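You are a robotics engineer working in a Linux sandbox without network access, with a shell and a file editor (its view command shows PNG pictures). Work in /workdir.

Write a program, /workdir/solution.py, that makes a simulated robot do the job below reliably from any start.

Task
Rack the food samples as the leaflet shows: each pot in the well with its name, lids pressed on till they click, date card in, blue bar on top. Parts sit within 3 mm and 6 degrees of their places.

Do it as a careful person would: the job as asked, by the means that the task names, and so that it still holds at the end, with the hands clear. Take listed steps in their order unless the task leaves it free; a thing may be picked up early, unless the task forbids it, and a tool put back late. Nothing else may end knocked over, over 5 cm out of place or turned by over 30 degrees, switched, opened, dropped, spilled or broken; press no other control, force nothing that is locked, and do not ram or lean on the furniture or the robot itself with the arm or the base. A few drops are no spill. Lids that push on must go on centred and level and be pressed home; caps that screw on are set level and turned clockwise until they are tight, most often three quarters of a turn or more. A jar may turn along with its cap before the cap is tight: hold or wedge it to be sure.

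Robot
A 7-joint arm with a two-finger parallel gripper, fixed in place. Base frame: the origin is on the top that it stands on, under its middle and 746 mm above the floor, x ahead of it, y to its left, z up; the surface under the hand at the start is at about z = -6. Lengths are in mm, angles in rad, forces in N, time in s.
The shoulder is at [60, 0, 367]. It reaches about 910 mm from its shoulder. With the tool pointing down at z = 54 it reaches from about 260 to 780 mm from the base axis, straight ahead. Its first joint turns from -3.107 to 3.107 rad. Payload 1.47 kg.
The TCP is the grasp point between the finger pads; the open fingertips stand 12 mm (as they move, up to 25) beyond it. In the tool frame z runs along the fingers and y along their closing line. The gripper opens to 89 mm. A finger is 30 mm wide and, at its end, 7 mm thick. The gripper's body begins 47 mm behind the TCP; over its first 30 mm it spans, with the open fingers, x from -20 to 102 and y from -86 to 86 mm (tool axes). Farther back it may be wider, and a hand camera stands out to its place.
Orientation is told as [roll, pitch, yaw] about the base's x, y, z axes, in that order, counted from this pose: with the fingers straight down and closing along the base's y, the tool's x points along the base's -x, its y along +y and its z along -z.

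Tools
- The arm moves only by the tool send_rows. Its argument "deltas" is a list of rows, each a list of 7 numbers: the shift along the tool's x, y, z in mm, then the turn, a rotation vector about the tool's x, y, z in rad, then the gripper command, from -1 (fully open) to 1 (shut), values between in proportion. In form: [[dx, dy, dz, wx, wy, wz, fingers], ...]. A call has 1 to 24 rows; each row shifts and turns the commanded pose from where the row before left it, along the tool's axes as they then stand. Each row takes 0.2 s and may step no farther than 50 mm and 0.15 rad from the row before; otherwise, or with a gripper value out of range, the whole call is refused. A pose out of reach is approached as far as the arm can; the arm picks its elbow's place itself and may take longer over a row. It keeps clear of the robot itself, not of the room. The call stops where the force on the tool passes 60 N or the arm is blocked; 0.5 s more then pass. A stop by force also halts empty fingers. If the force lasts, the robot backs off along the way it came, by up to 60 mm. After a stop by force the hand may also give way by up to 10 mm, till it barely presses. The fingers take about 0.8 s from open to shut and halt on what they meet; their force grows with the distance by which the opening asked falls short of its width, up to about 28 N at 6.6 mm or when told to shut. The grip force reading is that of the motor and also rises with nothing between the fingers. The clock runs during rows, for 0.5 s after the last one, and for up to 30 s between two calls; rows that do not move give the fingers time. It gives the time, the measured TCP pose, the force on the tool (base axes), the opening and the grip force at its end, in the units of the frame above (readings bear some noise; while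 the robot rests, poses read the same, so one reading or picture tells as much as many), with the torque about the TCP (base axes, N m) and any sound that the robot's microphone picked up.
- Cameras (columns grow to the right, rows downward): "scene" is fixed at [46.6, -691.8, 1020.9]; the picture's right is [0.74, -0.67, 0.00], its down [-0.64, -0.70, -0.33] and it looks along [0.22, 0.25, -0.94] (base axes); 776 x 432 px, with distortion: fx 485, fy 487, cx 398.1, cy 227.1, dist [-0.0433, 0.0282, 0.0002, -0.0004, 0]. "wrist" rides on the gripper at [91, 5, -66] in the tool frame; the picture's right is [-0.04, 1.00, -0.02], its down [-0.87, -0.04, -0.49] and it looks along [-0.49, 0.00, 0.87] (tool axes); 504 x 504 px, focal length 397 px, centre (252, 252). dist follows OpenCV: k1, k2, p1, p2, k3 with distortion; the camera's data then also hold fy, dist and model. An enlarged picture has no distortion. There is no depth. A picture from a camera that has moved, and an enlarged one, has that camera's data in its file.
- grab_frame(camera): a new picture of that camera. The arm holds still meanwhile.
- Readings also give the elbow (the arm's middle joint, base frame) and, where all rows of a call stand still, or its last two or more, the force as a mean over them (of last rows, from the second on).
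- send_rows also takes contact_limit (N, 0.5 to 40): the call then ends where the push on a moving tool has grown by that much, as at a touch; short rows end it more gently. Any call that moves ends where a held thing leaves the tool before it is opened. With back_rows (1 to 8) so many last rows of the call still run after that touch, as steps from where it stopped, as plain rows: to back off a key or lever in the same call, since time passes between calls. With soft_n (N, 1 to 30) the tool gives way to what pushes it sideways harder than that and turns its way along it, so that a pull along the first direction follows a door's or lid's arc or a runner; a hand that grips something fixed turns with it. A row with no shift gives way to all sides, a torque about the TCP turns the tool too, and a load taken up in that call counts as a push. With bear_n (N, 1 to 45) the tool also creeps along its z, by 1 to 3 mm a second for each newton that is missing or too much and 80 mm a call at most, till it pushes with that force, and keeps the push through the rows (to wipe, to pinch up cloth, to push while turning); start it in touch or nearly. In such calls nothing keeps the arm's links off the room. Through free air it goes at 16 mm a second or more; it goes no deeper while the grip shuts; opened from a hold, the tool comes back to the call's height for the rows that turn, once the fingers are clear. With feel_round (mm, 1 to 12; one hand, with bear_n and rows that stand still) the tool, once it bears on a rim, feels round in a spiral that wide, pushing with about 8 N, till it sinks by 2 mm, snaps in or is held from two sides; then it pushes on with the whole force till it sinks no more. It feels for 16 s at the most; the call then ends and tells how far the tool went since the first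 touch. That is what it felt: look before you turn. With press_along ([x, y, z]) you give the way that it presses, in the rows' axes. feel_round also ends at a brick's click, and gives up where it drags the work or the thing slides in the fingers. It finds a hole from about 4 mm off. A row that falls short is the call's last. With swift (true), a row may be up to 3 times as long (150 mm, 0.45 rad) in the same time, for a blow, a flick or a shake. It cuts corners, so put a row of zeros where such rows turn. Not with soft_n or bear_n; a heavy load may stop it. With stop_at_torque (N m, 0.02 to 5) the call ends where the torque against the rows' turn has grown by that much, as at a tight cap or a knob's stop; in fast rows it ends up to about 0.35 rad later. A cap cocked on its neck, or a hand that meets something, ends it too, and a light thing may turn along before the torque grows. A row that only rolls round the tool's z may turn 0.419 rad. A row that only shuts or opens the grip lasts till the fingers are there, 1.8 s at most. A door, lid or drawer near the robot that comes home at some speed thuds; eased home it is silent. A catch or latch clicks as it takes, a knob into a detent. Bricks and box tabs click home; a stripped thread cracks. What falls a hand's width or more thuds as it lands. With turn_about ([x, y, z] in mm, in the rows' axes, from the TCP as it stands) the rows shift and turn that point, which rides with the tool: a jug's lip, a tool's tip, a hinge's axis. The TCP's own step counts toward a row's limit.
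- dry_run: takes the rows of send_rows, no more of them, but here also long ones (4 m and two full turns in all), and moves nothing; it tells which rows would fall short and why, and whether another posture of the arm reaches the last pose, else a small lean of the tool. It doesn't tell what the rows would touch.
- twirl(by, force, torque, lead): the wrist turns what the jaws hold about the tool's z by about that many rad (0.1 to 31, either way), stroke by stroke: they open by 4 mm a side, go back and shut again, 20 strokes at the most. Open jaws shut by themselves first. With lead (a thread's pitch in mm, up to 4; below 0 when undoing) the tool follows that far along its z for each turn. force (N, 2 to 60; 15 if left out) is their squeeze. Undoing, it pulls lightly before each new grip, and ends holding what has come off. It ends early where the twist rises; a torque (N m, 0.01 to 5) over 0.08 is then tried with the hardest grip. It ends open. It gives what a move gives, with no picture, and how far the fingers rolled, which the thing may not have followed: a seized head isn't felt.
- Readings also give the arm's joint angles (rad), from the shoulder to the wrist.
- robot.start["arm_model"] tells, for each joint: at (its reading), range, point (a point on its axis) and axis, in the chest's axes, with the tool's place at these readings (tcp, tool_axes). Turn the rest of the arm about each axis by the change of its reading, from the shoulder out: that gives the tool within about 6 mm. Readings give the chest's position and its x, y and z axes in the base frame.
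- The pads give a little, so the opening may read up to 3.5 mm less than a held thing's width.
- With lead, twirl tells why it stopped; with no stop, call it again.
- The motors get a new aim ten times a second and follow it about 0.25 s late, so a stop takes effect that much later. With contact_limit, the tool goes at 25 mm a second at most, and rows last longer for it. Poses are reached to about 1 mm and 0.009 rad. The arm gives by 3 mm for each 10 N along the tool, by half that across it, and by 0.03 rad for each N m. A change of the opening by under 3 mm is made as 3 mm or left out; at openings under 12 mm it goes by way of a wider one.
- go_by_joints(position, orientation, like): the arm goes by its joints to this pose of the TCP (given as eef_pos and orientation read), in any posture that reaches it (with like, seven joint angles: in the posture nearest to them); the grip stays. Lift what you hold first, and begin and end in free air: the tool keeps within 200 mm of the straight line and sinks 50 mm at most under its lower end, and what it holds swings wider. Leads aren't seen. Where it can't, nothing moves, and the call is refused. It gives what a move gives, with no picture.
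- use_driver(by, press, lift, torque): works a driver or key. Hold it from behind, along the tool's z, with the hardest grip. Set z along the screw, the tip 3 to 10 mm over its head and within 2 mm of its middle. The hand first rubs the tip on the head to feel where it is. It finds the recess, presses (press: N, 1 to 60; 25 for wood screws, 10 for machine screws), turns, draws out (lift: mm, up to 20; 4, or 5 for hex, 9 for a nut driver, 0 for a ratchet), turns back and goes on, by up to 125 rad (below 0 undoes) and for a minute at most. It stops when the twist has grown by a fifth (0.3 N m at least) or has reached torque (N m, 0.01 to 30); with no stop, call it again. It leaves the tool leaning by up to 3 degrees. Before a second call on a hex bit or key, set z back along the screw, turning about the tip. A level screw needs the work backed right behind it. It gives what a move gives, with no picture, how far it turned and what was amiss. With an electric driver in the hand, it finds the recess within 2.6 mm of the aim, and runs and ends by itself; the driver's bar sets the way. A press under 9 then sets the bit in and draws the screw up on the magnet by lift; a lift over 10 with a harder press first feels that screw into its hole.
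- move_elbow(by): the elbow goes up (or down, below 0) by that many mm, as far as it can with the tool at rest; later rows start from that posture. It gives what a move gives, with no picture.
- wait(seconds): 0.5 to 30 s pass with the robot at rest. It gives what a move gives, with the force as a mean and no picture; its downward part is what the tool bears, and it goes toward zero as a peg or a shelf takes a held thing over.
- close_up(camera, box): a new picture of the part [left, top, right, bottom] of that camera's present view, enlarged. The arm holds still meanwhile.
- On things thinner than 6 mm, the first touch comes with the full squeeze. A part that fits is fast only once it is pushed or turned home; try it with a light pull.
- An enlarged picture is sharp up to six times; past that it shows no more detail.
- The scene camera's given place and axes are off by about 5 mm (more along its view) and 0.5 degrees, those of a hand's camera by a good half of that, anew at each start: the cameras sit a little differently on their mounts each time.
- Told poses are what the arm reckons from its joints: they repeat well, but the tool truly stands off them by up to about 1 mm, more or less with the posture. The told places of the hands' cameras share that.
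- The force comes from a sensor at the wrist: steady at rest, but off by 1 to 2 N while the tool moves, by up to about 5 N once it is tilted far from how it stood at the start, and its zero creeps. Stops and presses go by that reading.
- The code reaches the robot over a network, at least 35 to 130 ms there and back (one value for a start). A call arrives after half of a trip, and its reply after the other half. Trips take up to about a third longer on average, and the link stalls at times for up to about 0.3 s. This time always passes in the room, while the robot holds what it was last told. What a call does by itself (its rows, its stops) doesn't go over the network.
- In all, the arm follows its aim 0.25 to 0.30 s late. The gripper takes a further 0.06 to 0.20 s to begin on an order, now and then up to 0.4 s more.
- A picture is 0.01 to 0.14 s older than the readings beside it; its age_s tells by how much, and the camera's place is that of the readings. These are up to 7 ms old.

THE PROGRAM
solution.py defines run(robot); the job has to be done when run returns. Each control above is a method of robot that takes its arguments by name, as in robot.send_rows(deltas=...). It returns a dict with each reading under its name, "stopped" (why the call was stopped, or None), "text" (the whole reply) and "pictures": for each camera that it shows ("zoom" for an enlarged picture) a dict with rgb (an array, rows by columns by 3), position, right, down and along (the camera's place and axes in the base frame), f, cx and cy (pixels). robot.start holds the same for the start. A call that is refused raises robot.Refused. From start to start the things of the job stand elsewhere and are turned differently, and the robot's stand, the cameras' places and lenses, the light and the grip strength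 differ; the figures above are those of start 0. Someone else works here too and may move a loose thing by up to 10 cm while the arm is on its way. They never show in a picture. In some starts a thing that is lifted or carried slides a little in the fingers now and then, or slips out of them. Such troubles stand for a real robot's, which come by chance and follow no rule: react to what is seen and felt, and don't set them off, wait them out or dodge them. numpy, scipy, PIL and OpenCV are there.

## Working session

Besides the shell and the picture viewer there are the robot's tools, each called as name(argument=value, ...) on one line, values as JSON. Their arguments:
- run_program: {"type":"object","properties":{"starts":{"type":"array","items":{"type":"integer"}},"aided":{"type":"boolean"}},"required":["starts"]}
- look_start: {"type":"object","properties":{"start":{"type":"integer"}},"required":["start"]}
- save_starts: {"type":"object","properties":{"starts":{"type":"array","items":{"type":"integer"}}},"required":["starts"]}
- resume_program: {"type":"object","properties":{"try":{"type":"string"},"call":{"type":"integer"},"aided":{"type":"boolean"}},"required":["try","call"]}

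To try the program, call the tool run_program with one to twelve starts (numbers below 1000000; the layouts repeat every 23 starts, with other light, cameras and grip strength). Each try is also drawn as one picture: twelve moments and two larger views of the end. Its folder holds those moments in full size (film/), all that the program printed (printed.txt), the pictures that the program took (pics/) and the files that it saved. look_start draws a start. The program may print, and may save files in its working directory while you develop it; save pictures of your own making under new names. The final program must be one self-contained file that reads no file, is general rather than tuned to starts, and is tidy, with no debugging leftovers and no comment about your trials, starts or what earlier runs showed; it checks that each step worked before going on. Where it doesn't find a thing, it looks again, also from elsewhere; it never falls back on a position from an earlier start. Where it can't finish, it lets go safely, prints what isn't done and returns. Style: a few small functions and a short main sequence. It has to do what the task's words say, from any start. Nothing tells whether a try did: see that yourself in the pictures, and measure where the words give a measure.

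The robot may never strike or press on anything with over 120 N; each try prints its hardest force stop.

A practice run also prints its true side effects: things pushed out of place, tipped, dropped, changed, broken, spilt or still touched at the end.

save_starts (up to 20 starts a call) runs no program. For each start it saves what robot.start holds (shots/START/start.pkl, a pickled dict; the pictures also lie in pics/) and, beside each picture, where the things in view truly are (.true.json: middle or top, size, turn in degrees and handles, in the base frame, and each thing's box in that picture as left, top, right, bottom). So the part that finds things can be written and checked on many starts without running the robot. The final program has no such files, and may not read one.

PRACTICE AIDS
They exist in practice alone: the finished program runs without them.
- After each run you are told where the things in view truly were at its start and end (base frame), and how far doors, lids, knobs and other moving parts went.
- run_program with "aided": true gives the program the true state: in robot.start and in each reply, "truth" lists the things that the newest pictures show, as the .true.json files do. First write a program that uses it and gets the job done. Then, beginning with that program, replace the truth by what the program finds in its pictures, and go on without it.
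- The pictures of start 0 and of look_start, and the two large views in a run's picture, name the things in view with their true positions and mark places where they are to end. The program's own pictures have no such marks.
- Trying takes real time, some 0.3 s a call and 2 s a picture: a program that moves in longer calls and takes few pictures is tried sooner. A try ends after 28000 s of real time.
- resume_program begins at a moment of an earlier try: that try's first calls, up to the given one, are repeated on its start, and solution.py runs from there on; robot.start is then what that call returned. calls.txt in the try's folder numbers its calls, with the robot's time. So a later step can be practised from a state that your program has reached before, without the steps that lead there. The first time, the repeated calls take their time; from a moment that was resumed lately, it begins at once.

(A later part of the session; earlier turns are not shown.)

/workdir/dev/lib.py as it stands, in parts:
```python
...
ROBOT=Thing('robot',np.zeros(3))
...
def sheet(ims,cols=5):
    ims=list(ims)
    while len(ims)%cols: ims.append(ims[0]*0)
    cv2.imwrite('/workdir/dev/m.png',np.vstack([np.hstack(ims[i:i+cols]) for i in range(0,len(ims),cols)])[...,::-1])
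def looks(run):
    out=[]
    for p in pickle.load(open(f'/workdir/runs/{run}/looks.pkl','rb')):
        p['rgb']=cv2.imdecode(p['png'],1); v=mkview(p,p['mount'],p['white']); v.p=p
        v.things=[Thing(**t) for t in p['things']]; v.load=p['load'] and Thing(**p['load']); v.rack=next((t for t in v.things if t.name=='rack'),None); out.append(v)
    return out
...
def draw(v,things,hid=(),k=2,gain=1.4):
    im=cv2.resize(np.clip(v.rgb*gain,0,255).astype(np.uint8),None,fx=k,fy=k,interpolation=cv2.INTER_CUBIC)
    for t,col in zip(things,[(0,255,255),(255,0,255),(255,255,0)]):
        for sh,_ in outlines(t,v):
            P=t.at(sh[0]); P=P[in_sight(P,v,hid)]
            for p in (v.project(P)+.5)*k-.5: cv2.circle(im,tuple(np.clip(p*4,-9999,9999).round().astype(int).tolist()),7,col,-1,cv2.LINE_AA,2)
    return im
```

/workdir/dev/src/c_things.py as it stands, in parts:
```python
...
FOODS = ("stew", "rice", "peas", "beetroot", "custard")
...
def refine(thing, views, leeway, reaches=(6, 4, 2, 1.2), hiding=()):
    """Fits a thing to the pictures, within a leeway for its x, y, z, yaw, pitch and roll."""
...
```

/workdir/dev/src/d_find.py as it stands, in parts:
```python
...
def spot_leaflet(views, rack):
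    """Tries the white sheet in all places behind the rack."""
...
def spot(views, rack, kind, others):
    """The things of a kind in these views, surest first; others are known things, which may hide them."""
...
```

```bash
cd /workdir; python3 dev/brief.py '019_*' | cut -c1-900; cat > dev/lg.sh <<'E'
#!/bin/bash
# lg.sh RUN FROM TO : log lines between call numbers
awk -v a=$2 -v b=$3 '/^    #/{n=substr($1,2)+0} n>=a&&n<=b' /workdir/runs/$1/log.txt | grep -v -E "^ +refine|^lower|^release|^line_up|^recognise|^approach|^plan_grasp|^shows_seated|send 1  .*F\[-?[01].0 -?[01].0 -?[01].0\] w[0-9.]*/[01] " | sed -E 's/\.0\b//g; s/-0\b([] ])/0\1/g; s/^ +//; s/STOP stopped in row ([0-9]+): the force on the tool changed.*/TOUCH \1/; s/; the commanded.*//; s/\{.contact_limit.: ([0-9]+)\}/cl\1/' | cut -c1-190
E
chmod +x dev/lg.sh
```

```text
019_start1 pot:d1.1,m0.70,u5 lid:d1.9,m0.93 card:d1.9,m1.00 bar:d0.8,m0.90 rack [0.65, 0.66] | stew 11.6 | feel | regrasp | lid 7.7 | feel
019_start15 pot:d1.1,m0.69,u44 lid:d3.1,m0.00 rack [0.51, 0.79] | regrasp | #105 set_down the hand did not arrive (stopped in row 8: the held thing left the | search beetroot | regrasp | #131 approach the hand did not arrive (stopped in row 1: the arm was blocked (ar | search beetroot | regrasp | lid 7.1 | feel | lid 8.3 | feel | lid 8.4 | feel | #306 insert the hand did not arrive (stopped in row 14: the held thing left the  | search lid | lid 9.7 | feel | lid 9.8 | feel | #356 insert the lid did not go in | search lid | lid 10.4 | feel | lid 10.5 | feel | #392 insert the lid did not go in | search lid | lid 9.9 | feel | lid 9.9 | feel | #428 insert the lid did not go in | search lid | lid 9.6 | feel | lid 9.8 | feel | #464 insert the lid did not go in | search lid | lid 10.2 | feel | lid 10.3 | feel |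 #500 insert the lid did not go in | search lid
019_start16 pot:d0.9,m0.72,u8 lid:d1.3,m0.93 card:d1.4,m0.97 bar:d0.6,m0.76 rack [0.26, 0.26] | search rice | search rice | regrasp | lid 3.5 | feel | regrasp | lid 4.3 | feel
019_start18 pot:d0.9,m0.76,u5 lid:d2.9,m0.93 card:d0.9,m0.97 bar:d2.6,m0.17 rack [0.47, 0.48] | regrasp | lid 8.7 | feel | lid 7.6 | feel | lid 9.5 | feel | regrasp | search bar | search bar | search bar | search bar | search bar | search bar | #427 approach the bar could not be measured | search bar | search bar | search bar | search bar | search bar | search bar | search bar | #593 approach the bar could not be measured | search bar | search bar | search bar | search bar | search bar | search bar | search bar | #759 approach the bar could not be measured | search bar | search bar | search bar | search bar | search bar | search bar | search bar | #907 approach the bar could not be measured | search bar | search bar | search bar | search bar | search bar | search bar | search bar | #1055 approach the bar could not be measured | search bar | search bar | search bar | search bar | search b
019_start22 pot:d1.9,m0.32,u54 rack [0.69, 0.69] | regrasp | #68 take the stew is not between the fingers | search stew | #89 insert the hand did not arrive (None) | #93 set_down the hand did not arrive (None) | #93 recover the hand did not arrive (None)
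019_start5 pot:d0.5,m0.72,u7 rack [0.7, 0.78] | regrasp | peas 21.8 | feel | peas 22.0 | feel | #116 insert the peas did not go in | #119 set_down the hand did not arrive (None) | #119 recover the hand did not arrive (None)
019_start6 pot:d2.6,m0.64,u50 rack [0.88, 0.9] | regrasp | #114 set_down the hand did not arrive (stopped in row 15: the held thing left th | search beetroot | #134 insert the hand did not arrive (stopped in row 23: the held thing left the  | search beetroot | search beetroot | regrasp | search beetroot | regrasp | #168 take the beetroot is not between the fingers | search beetroot | regrasp | #196 lower the beetroot has slipped out | #196 insert the beetroot has slipped out | search beetroot | search beetroot | search beetroot | search beetroot | search beetroot | search beetroot | search beetroot | #290 approach the beetroot could not be measured | search beetroot | search beetroot | search beetroot | search beetroot | search beetroot | search beetroot | search beetroot | #420 approach the beetroot could not be measured | search beetroot
019_start7 pot:d1.4,m0.82,u3 lid:d3.8,m0.91 card:d1.2,m0.95 bar:d0.4,m0.80 rack [0.59, 0.6] | lid 9.2 | feel | lid 7.0 | feel
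```

```bash
cd /workdir; dev/lg.sh 019_start22 40 96 | grep -v "^look" | cut -c1-150
```

```text
#42 go_b 0  t49 [424.2 3.4 519.7] [0 0.16 3.11] F[0 0 0] w88.8/0 q[0 -0.5 0 2 0 1.5 0]  
[('robot', '[0 0]', 0), ('rack', '[557 -165]', 0), ('leaflet', '[537 -321]', 0), ('lid', '[196 -148]', 0.97), ('lid', '[412 55]', 0.96), ('lid', '[236
bring stew
-> [828.06 2.51 47.65 0 0.4] stretch 614 spin 0 regrasp
#46 go_b 0  t68 [570.6 2.1 344.6] [0 0 -3.14] F[0 0 0] w66.8/0 q[0 0.1 0 1.8 0 1.2 0]  
#47 send 11  t71 [800.6 2.2 112.1] [0 0.4 -3.14] F[0 0 0] w66.8/0 q[0 1 0 1.3 0 0.4 0]  
-> err[-1.7 -1.5 -0.9] tilt 0/0 true 0
take stew stew
#51 send 13 cl8 t76 [824.1 2.8 47.7] [0 0.4 -3.14] F[0 0 0] w66.8/0 q[0 1.2 0 1.1 0 0.4 0]  
#52 send 1  t77 [824.2 2.8 47.8] [0 0.4 -3.14] F[0 0 0] w43.3/19 q[0 1.2 0 1.1 0 0.4 0]  
#53 send 4  t78 [817.6 2.9 67.1] [0 0.4 -3.14] F[0 0 -1] w43.3/18 q[0 1.1 0 1.2 0 0.4 0]  
set_down
#54 send 24  t84 [434.7 -275.2 75.5] [0 0.4 1.55] F[0 0 -1] w43.3/18 q[0.3 0.6 -0.7 2.4 0.3 0.1 1]  
#55 send 12  t87 [253.4 -262.3 79] [0 0.4 0.79] F[0 0 -1] w43.3/19 q[0.5 0.6 -1 2.7 0.5 0.3 1.4]  
#56 send 16 cl4 t90 [253 -262.4 48.7] [0 0.4 0.79] F[0 1 1] w43.3/19 q[0.4 0.7 -0.8 2.7 0.6 0.2 1.4]  TOUCH 15
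-> above 1.1
#58 send 5  t94 [272.2 -243.2 113.7] [0 0.4 0.79] F[0 0 0] w56.5/0 q[0.9 0.6 -1.3 2.7 0.5 0.4 1.5]  
-> [251.26 -264.15 45.07 -1.05 0] stretch 261 spin -0.1 
#61 send 14  t99 [395.4 -383.8 344.9] [0 0 2.29] F[0 0 0] w66.4/0 q[1.3 -0.3 -2 1.8 -0.3 1.2 0.2]  
#62 go_b 0  t102 [359.1 -413.2 344.9] [0 0 2.2] F[0 0 0] w66.4/0 q[-0.9 0.1 0 1.8 0 1.2 0]  
#63 send 10  t105 [250.8 -263.7 115.2] [0 0 2.1] F[0 0 0] w66.4/0 q[-0.9 0 -0.1 2.8 0 0.3 0.1]  
moved stew sample pot [828, 4, 20] [251, -264, 20] tilt 0
moved date card [443, -298, 53] [442, -303, 53] tilt 5
-> err[0.6 0.4 -0.9] tilt 0/0 true 0
take stew stew
#67 send 12 cl8 t110 [250.2 -264.4 45.3] [0 0 2.09] F[0 0 0] w66.4/0 q[-0.9 0.3 0 2.7 0.1 0.1 0.1]  
!! TROUBLE in take the stew is not between the fingers
recover
#70 send 3  t113 [249.9 -263.5 85.1] [0 0 2.1] F[0 0 0] w52.5/0 q[-0.9 0.2 -0.1 2.8 0 0.2 0.1]  
search rack
#72 send 11  t117 [358.3 -414 345.6] [0 0 2.2] F[0 0 0] w52.5/0 q[-0.8 0.1 -0.1 1.8 0 1.2 0]  
#73 go_b 0  t119 [517.5 -138.7 349.4] [0 0.49 2.82] F[0 0 0] w52.5/0 q[0.3 -0.3 -0.6 2.4 -0.4 0.5 0.3]  
moved stew sample pot [251, -264, 20] [297, -315, 20] tilt 0
-> err[-60.5 1.5 -1.5] tilt 0/0 true 0 dyaw 0.3
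-> seated stew [-0.1 -1.9] 0.32 54
search stew
#76 go_b 0  t124 [287.2 -293.8 363.3] [0 0.25 2.19] F[0 0 0] w52.5/0 q[-0.2 -0.7 -0.6 2.5 -0.5 1 0.4]  
-> err[3.1 -2.7 -0.9] tilt 0/0 true 0
-> [293.92 -312.27 45.07 -0.26 0] stretch 323 spin 0.7 
#80 go_b 0  t129 [366.4 -407.7 344.9] [0 0 2.22] F[0 0 0] w66.4/0 q[-0.9 0.1 0 1.8 0 1.2 0]  
#81 send 9  t131 [293.6 -312.1 114.8] [0 0 2.88] F[0 0 0] w66.4/0 q[-0.9 0.2 0 2.5 0 0.4 -0.7]  
-> err[1.3 0.9 -0.9] tilt 0/0 true 0
take stew stew
#85 send 13 cl8 t136 [295.6 -315.8 45.3] [0 0 2.88] F[0 0 0] w66.4/0 q[-0.9 0.4 0 2.5 0 0.2 -0.7]  
#86 send 1  t138 [295.7 -316 45.4] [0 0 2.88] F[0 0 0] w42.8/17 q[-0.9 0.4 0 2.5 0 0.2 -0.7]  
#87 send 4  t140 [295.6 -316 66.4] [0 0 2.88] F[0 0 -1] w42.8/17 q[-0.9 0.4 0 2.5 0 0.3 -0.7]  
insert
#88 send 24  t145 [705.8 -195.2 94.3] [0 0 3.13] F[-4 1 -1] w42.8/16 q[-0.4 1 0.1 1.2 -0.1 1 -0.2]  
#89 send 3  t146 [734.7 -170 93.9] [0.01 -0.02 -3.14] F[-14 -4 -1] w42.8/17 q[-0.3 1.1 0.1 0.9 -0.1 1.1 -0.2]  
!! TROUBLE in insert the hand did not arrive (None)
recover
#90 send 3  t147 [742.3 -166 138.3] [-0.01 0 -3.14] F[0 0 -1] w42.8/16 q[-0.3 1.1 0.1 0.9 -0.1 1.1 -0.2]  
#91 send 1  t148 [742.6 -165.6 138.8] [-0.01 0 -3.14] F[0 0 -1] w42.8/17 q[-0.3 1.1 0.1 0.9 -0.1 1.1 -0.2]  
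set_down
#92 send 24  t154 [329.7 -321.2 72.4] [-0.01 0.02 2.9] F[0 0 -1] w42.8/17 q[-0.9 0.4 0 2.4 0 0.3 -0.7]  
#93 send 3  t155 [296.8 -315.3 67] [-0.01 0.02 2.88] F[0 0 -1] w42.8/17 q[-0.9 0.4 0 2.5 0.1 0.3 -0.7]  
!! TROUBLE in set_down the hand did not arrive (None)
!! TROUBLE in recover the hand did not arrive (None)
!! TROUBLE in bring the hand did not arrive (None)
#95 send 5  t158 [295.4 -315.4 136.8] [0 0.02 2.88] F[0 0 0] w56.5/0 q[-0.9 0.1 0 2.5 0 0.5 -0.7]  
cpu 21.722184557
```

```bash
cd /workdir/dev; cat > t6.py <<'E'
from lib import *
# survey result against the truth
for f in sorted(glob.glob('/workdir/runs/%s/looks.pkl'%sys.argv[1])):
    run=f.split('/')[-2]; L=looks(run); i=[i for i,v in enumerate(L) if len(v.things)>14][0]
    T=[u for v in L[:i] for u in v.p['truth']]; out=[]
    for t in L[i].things[3:]:
        key={'card':'date'}.get(t.name,t.name); d=min((np.linalg.norm(t.foot[:2]-u['centre'][:2]) for u in T if key in u['name']),default=999)
        if d>5: out.append(f'{t.name} {t.foot[:2].round()} {d:.0f}')
    print(run,i,out)
E
python3 t6.py '019_*'; cat > t1.py <<'E'
from lib import *
L=looks('019_start22'); i=[i for i,v in enumerate(L) if len(v.things)>14][0]; st=[t for t in L[i].things if t.name=='stand']
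sheet([draw(v,st,k=1) for v in L[:i] if v.rack][:6],3)
E
python3 t1.py
```

```text
019_start1 13 []
019_start15 13 []
019_start16 14 ['rice [ 62. 268.] 13']
019_start18 14 []
019_start22 14 ['stand [ 266. -139.] 237', 'card [ 266. -139.] 238']
019_start5 14 ['stand [465. 451.] 13', 'card [465. 451.] 10']
019_start6 15 ['custard [291. 262.] 5', 'stand [ 351. -329.] 8', 'card [ 351. -329.] 5']
019_start7 13 []
```

View /workdir/dev/m.png

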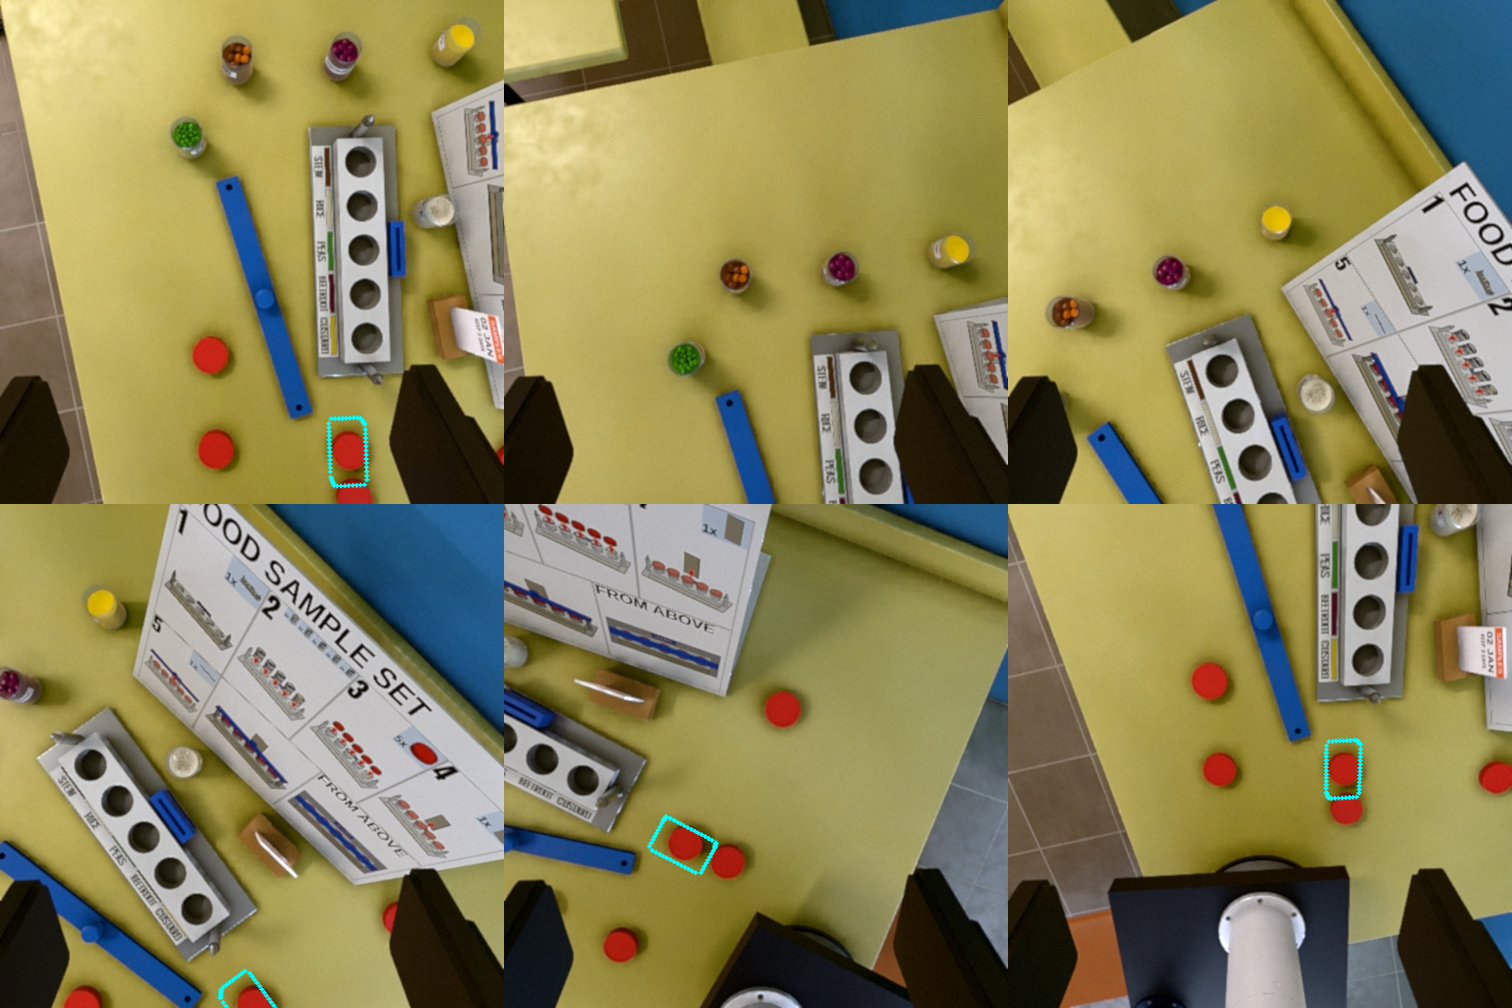

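```bash
cd /workdir/dev; nproc; cat >> lib.py <<'E'
def surveys(pat='*'):
    """names of all recorded surveys"""
    return [f.split('/')[-2] for f in sorted(glob.glob(f'/workdir/runs/{pat}/looks.pkl'))]
def survey_of(run):
    L=looks(run); i=([i for i,v in enumerate(L) if len(v.things)>14]+[len(L)])[0]
    T={}
    for v in L[:i]:
        for u in v.p['truth']: T[(u['name'],*u['centre'])]=u
    V=[v for v in L[:i] if v.rack][:6]
    return V,V[0].rack,list(T.values())
def off(t,T):
    return min((np.linalg.norm(t.foot[:2]-u['centre'][:2]) for u in T if {'card':'date'}.get(t.name,t.name) in u['name']),default=999)
def pmap(f,xs):
    import multiprocessing as mp
    cv2.setNumThreads(1)
    with mp.get_context('fork').Pool(os.cpu_count()) as p: return p.map(f,xs,1)
E
cat > t7.py <<'E'
from lib import *
def one(run):
    V,rack,T=survey_of(run); things=[ROBOT,rack,spot_leaflet(V,rack)]; out=[]
    for kind in ('lid','bar','pot','stand'):
        S=spot(V,rack,kind,things)
        for name in (FOODS if kind=='pot' else [kind]):
            good=[t for t in S if t.name==name and off(t,T)<20]; bad=[t for t in S if t.name==name and off(t,T)>=20]
            def m(t):
                f,q=refine(t,V,(8,8,0,.2*(kind in('bar','stand')),0,0),(10,6,3,2),things); return f'{t.score:.2f},{q:.2f}'+(f'@{off(t,T):.0f}>{off(f,T):.0f}' if 4<max(off(t,T),off(f,T))<20 else '')
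            n=5 if kind=='lid' else 1
            if len(good)<n or bad or good[n-1].score<.55 or kind=='stand' or off(good[0],T)>4: out.append(f"{name[:4]} {m(good[n-1]) if len(good)>=n else 'MISS'}"+(' F'+m(bad[0]) if bad else ''))
            new=good[:n]
            things=things+new
    return run+' '+' | '.join(out)
R={r.split('_')[1]:r for r in surveys()}
print(*pmap(one,R.values()),sep='\n')
E
time OMP_NUM_THREADS=1 python3 t7.py
```

```text
2
012_start12 stan 0.64,0.93 F0.50,0.24
012_start3 lid 0.90,0.88@4>5 | bar 0.95,0.75@4>4 | stew 0.83,0.78@4>3 | rice 0.66,0.88@5>4 F0.36,0.58 | peas 0.74,0.73@7>4 | beet 0.93,0.79@7>4 | cust 0.84,0.80@7>4 | stan 0.80,0.81@3>5 F0.52,0.32
019_start7 rice 0.73,0.89 F0.38,0.67 | stan 0.49,0.69 F0.34,0.35
012_start9 rice 0.89,0.88 F0.37,0.52 | stan 0.72,0.90 F0.50,0.24
018_start21 stan 0.72,0.92 F0.45,0.27
019_start22 rice 0.86,0.97 F0.33,0.62 | stan 0.52,0.29 F0.56,0.21
019_start6 stew 0.88,0.70@5>3 | rice 0.87,0.94 F0.38,0.57 | cust 0.89,0.79@5>1 | stan 0.67,0.88@8>0 F0.44,0.39
019_start1 stan 0.66,0.87 F0.53,0.35
019_start15 cust 0.94,0.87 F0.36,0.73 | stan 0.67,0.95 F0.55,0.22
019_start16 rice 0.50,0.76@13>5 F0.34,0.59 | stan 0.71,0.66 F0.36,0.33
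019_start18 stan 0.70,0.87 F0.33,0.21
019_start5 rice 0.61,0.90 F0.41,0.61 | cust 0.81,0.92@5>2 F0.34,0.20 | stan 0.64,0.86@13>2 F0.50,0.19
real	1m26.076s
user	2m35.955s
sys	0m5.385s
```

```bash
cd /workdir; dev/lg.sh 019_start5 78 120 | cut -c1-130; dev/lg.sh 019_start6 110 136 | cut -c1-150
```

```text
#78 send 5  t122 [518 92.6 123.6] [0 0 -2.88] F[0 0 0] w67.5/0 q[0.8 0.4 -0.6 2.2 0.4 0.6 -0.3]  
moved rice sample pot [262, 126, 28] [520, 91, 28] tilt 0
look 18 #80
-> err[-0.9 1.6 -0.5] tilt 0/0 true 0
take rice rice
#82 send 13 cl8 t127 [519.5 92.6 53.6] [0 0 -2.88] F[0 0 0] w67.5/0 q[0.7 0.6 -0.4 2.2 0.6 0.4 -0.5]  
#83 send 1  t128 [519.6 92.7 53.6] [0 0 -2.88] F[0 0 0] w44.5/21 q[0.7 0.6 -0.4 2.2 0.6 0.4 -0.5]  
#84 send 4  t130 [519.4 92.3 74.3] [0 0 -2.88] F[0 0 0] w44.5/21 q[0.7 0.5 -0.5 2.2 0.5 0.5 -0.4]  
insert
#85 send 17  t134 [337.5 310.5 109.1] [0 0 -3.14] F[0 0 0] w44.5/21 q[1.4 0.3 -0.5 2.4 0.4 0.5 0.6]  
#86 send 1  t135 [337.8 310.4 109.2] [0 0 -3.14] F[0 0 -1] w44.5/21 q[1.4 0.3 -0.5 2.4 0.4 0.5 0.6]  
moved rice sample pot [520, 91, 28] [339, 309, 83] tilt 0
look 19 #87
-> load rice [0 0 -56.3] err[-1.3 1.4 0.2] tilt 0.2/0 true 0
#88 send 1  t136 [336.9 311.1 110.1] [0 0 -3.14] F[0 0 -1] w44.5/21 q[1.4 0.3 -0.5 2.4 0.4 0.5 0.6]  
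#89 send 21 cl4 t140 [337.2 311.8 65.1] [0 0 -3.14] F[0 0 0] w44.5/21 q[1.3 0.5 -0.4 2.4 0.5 0.4 0.4]  TOUCH 20
-> above -0.2
#91 send 5  t143 [337.1 311.4 135.2] [0 0 -3.14] F[0 0 0] w57.6/0 q[1.5 0.2 -0.6 2.4 0.3 0.5 0.6]  
moved rice sample pot [339, 309, 83] [339, 311, 40] tilt 0
look 20 #94
-> seated rice [-0.5 -0.2] 0.72 7
bring peas
-> [5.27 397.55 53.42 1.83 0] stretch 332 spin 0.1 
#96 send 16  t150 [5.1 397.1 123.9] [0 0 -1.31] F[0 0 0] w67.5/0 q[1.8 0.2 -0.1 2.5 0 0.5 -0.1]  
look 21 #98
-> err[-0.8 -0.7 -0.5] tilt 0/0 true 0
take peas peas
#100 send 12 cl8 t155 [6.1 399.1 53.2] [0 0 -1.31] F[0 0 0] w67.5/0 q[1.8 0.4 -0.1 2.5 0.1 0.3 -0.2]  
#101 send 1  t157 [6.1 399.2 53.5] [0 0 -1.31] F[0 0 0] w44.5/20 q[1.8 0.4 -0.1 2.5 0.1 0.3 -0.2]  
#102 send 3  t158 [6.6 399 75.3] [0 0 -1.31] F[0 0 0] w43.5/20 q[1.8 0.3 -0.1 2.5 0.1 0.3 -0.2]  
insert
#103 send 24  t164 [359.7 343.9 147.2] [-0.01 0.01 -2.92] F[0 3 1] w43.5/21 q[1.5 0.3 -0.6 2.3 0.3 0.6 0.4]  
#104 send 4  t165 [400.6 311.8 109] [0 0 -3.14] F[0 0 0] w43.5/21 q[1.3 0.4 -0.6 2.3 0.5 0.5 0.4]  
#105 send 1  t166 [400.1 311.8 109] [0 0 -3.13] F[0 0 0] w43.5/20 q[1.3 0.4 -0.6 2.3 0.5 0.5 0.4]  
moved peas sample pot [7, 400, 28] [402, 310, 62] tilt 0
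moved beetroot sample pot [156, 400, 28] [149, 395, 28] tilt 0
look 22 #106
-> load peas [0 0 -56.3] err[-1.8 1.8 21] tilt -0.1/0 true 0
#107 send 1  t167 [401 312.3 109.8] [0 0 -3.13] F[0 0 -1] w43.5/21 q[1.3 0.4 -0.6 2.3 0.5 0.6 0.4]  
#108 send 21 cl4 t170 [400.6 313.7 87.1] [0 0 -3.13] F[0 0 1] w43.5/21 q[1.3 0.5 -0.5 2.2 0.5 0.5 0.4]  TOUCH 12
-> above 21.8
#109 send 3 {'bear_n': 6, 'feel_round': 4} t187 [401.5 311.1 87.3] [-0.02 -0.02 -3.1] F[-5 2 7] w43.5/21 q[1.2 0.5 -0.5 2.2 0.5 0.
#110 send 2  t188 [402.5 309.9 95.3] [-0.03 -0.04 -3.06] F[-2 8 -2] w43.5/21 q[1.2 0.5 -0.5 2.2 0.5 0.5 0.3]  
#111 send 1  t189 [402.5 309.9 95.4] [-0.03 -0.04 -3.06] F[-2 7 -2] w43.5/21 q[1.2 0.5 -0.5 2.2 0.5 0.5 0.3]  
moved peas sample pot [402, 310, 62] [403, 310, 48] tilt 2
look 23 #112
-> load peas [0 0 -56.3] err[-1.4 -0.1 21.5] tilt 2/0 true 2
#113 send 1  t190 [401.2 310.3 96] [-0.03 -0.01 -3.1] F[-1 4 -2] w43.5/21 q[1.2 0.5 -0.5 2.3 0.5 0.5 0.3]  
#114 send 16 cl4 t192 [400.9 310.4 87.3] [-0.02 -0.01 -3.1] F[-1 1 0] w43.5/22 q[1.2 0.5 -0.5 2.3 0.5 0.5 0.3]  TOUCH 6
-> above 22
#115 send 3 {'bear_n': 6, 'feel_round': 4} t209 [400.4 309.6 87.7] [-0.04 0 -3.02] F[-1 5 10] w43.5/21 q[1.2 0.5 -0.4 2.3 0.5 0.5 
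#116 send 2  t210 [398.2 309.5 93.4] [-0.02 0 -2.94] F[-1 10 -3] w43.5/21 q[1.2 0.4 -0.4 2.3 0.4 0.5 0.2]  
!! TROUBLE in insert the peas did not go in
recover
#117 send 3  t211 [396.6 302.1 126.9] [0 0 -2.87] F[0 0 0] w43.5/21 q[1.2 0.3 -0.5 2.3 0.3 0.5 0.2]  
#118 send 1  t212 [396.7 302.4 127.2] [0 0.01 -2.87] F[0 0 0] w43.5/21 q[1.2 0.3 -0.5 2.3 0.3 0.5 0.2]  
set_down
#119 send 24  t218 [-0.5 371.7 86.1] [0 0 -1.24] F[0 0 0] w43.5/21 q[1.7 0.3 0 2.6 0 0.3 -0.2]  
!! TROUBLE in set_down the hand did not arrive (None)
!! TROUBLE in recover the hand did not arrive (None)
!! TROUBLE in bring the hand did not arrive (None)
#111 send 12 cl8 t186 [189.5 41.8 61.6] [0 -0.7 -3.14] F[0 0 0] w64.1/0 q[0.5 0.3 -0.3 2.8 0.3 0.8 -0.1]  
#112 send 1  t187 [189.4 41.8 61.6] [0 -0.7 -3.14] F[0 -1 1] w41.5/19 q[0.5 0.3 -0.3 2.8 0.3 0.8 -0.1]  
#113 send 4  t189 [200.1 41.9 78.2] [0 -0.7 -3.14] F[0 0 0] w41.5/19 q[0.5 0.2 -0.3 2.8 0.2 0.9 0]  
set_down
#114 send 18  t192 [329.3 109.7 89.1] [0 -0.7 -2.78] F[0 0 1] w37.9/0 q[0.6 0.5 -0.2 2.2 0.1 1.1 -0.1]  STOP stopped in row 15: the held thing left th
!! TROUBLE in set_down the hand did not arrive (stopped in row 15: the held thing left the tool
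recover
#116 send 5  t195 [371.2 125.6 142.6] [0 -0.7 -2.78] F[-1 0 0] w55.2/0 q[0.6 0.4 -0.2 2.1 0.1 1.3 -0.1]  
search rack
#118 send 10  t199 [533.3 191.1 345.3] [0 0 -2.75] F[0 0 0] w55.2/0 q[0.6 0.1 -0.2 1.8 0 1.2 0]  
#119 go_b 0  t202 [297.6 -282.8 366.9] [0 0.23 2.18] F[-1 0 0] w55.2/0 q[-0.2 -0.6 -0.5 2.5 -0.4 1 0.4]  
moved beetroot sample pot [179, 42, 28] [308, 84, 28] tilt 0
look 25 #121
-> err[1.1 0.4 2.2] tilt 0/0 true 0 dyaw -0.6
-> seated beetroot [0.5 2.5] 0.66 48
search beetroot
#122 go_b 0  t208 [386 164.4 370.6] [0 0.17 -2.75] F[-1 0 0] w55.2/0 q[-0.1 -0.6 0.5 2.4 0.3 1.1 -0.2]  
look 26 #124
-> err[-0.2 -1.1 1.6] tilt 0/0 true 0
-> [308.22 82.99 55.92 0.26 -0.1] stretch 218 spin -0.1 
#126 go_b 0  t213 [544.7 161.4 344.9] [0 0 -2.82] F[-1 0 0] w65.3/0 q[0.3 0.1 0 1.8 0 1.2 0]  
#127 send 11  t216 [314.3 85 124.8] [0 -0.1 -2.88] F[0 0 0] w65.3/0 q[0.3 -0.1 0 2.9 0 0.5 0]  
look 27 #129
-> err[0.2 0 1.6] tilt 0/0 true 0
take beetroot beetroot
#131 send 12 cl8 t221 [308.3 84.1 56.5] [0 -0.1 -2.88] F[-1 0 0] w65.3/0 q[0.3 0.2 0 2.9 0 0.2 0.1]  
#132 send 1  t223 [308.3 84.1 56.4] [0 -0.1 -2.88] F[-1 0 1] w41.5/19 q[0.3 0.2 0 2.9 0 0.2 0.1]  
#133 send 3  t224 [309.9 84.7 76.9] [0 -0.1 -2.88] F[-1 0 0] w41.5/18 q[0.3 0.1 0 2.9 0 0.3 0.1]  
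insert
#134 send 24  t229 [308.7 -224.1 114.5] [-0.01 -0.1 1.92] F[-1 0 0] w37.9/0 q[-0.3 0.1 -0.5 2.7 0.2 0.5 0.3]  STOP stopped in row 23: the held thing l
!! TROUBLE in insert the hand did not arrive (stopped in row 23: the held thing left the tool
recover
#136 send 5  t232 [311.2 -231.2 184] [0 -0.11 1.92] F[0 0 0] w54.7/0 q[-0.3 -0.1 -0.5 2.6 0 0.7 0.5]  
```

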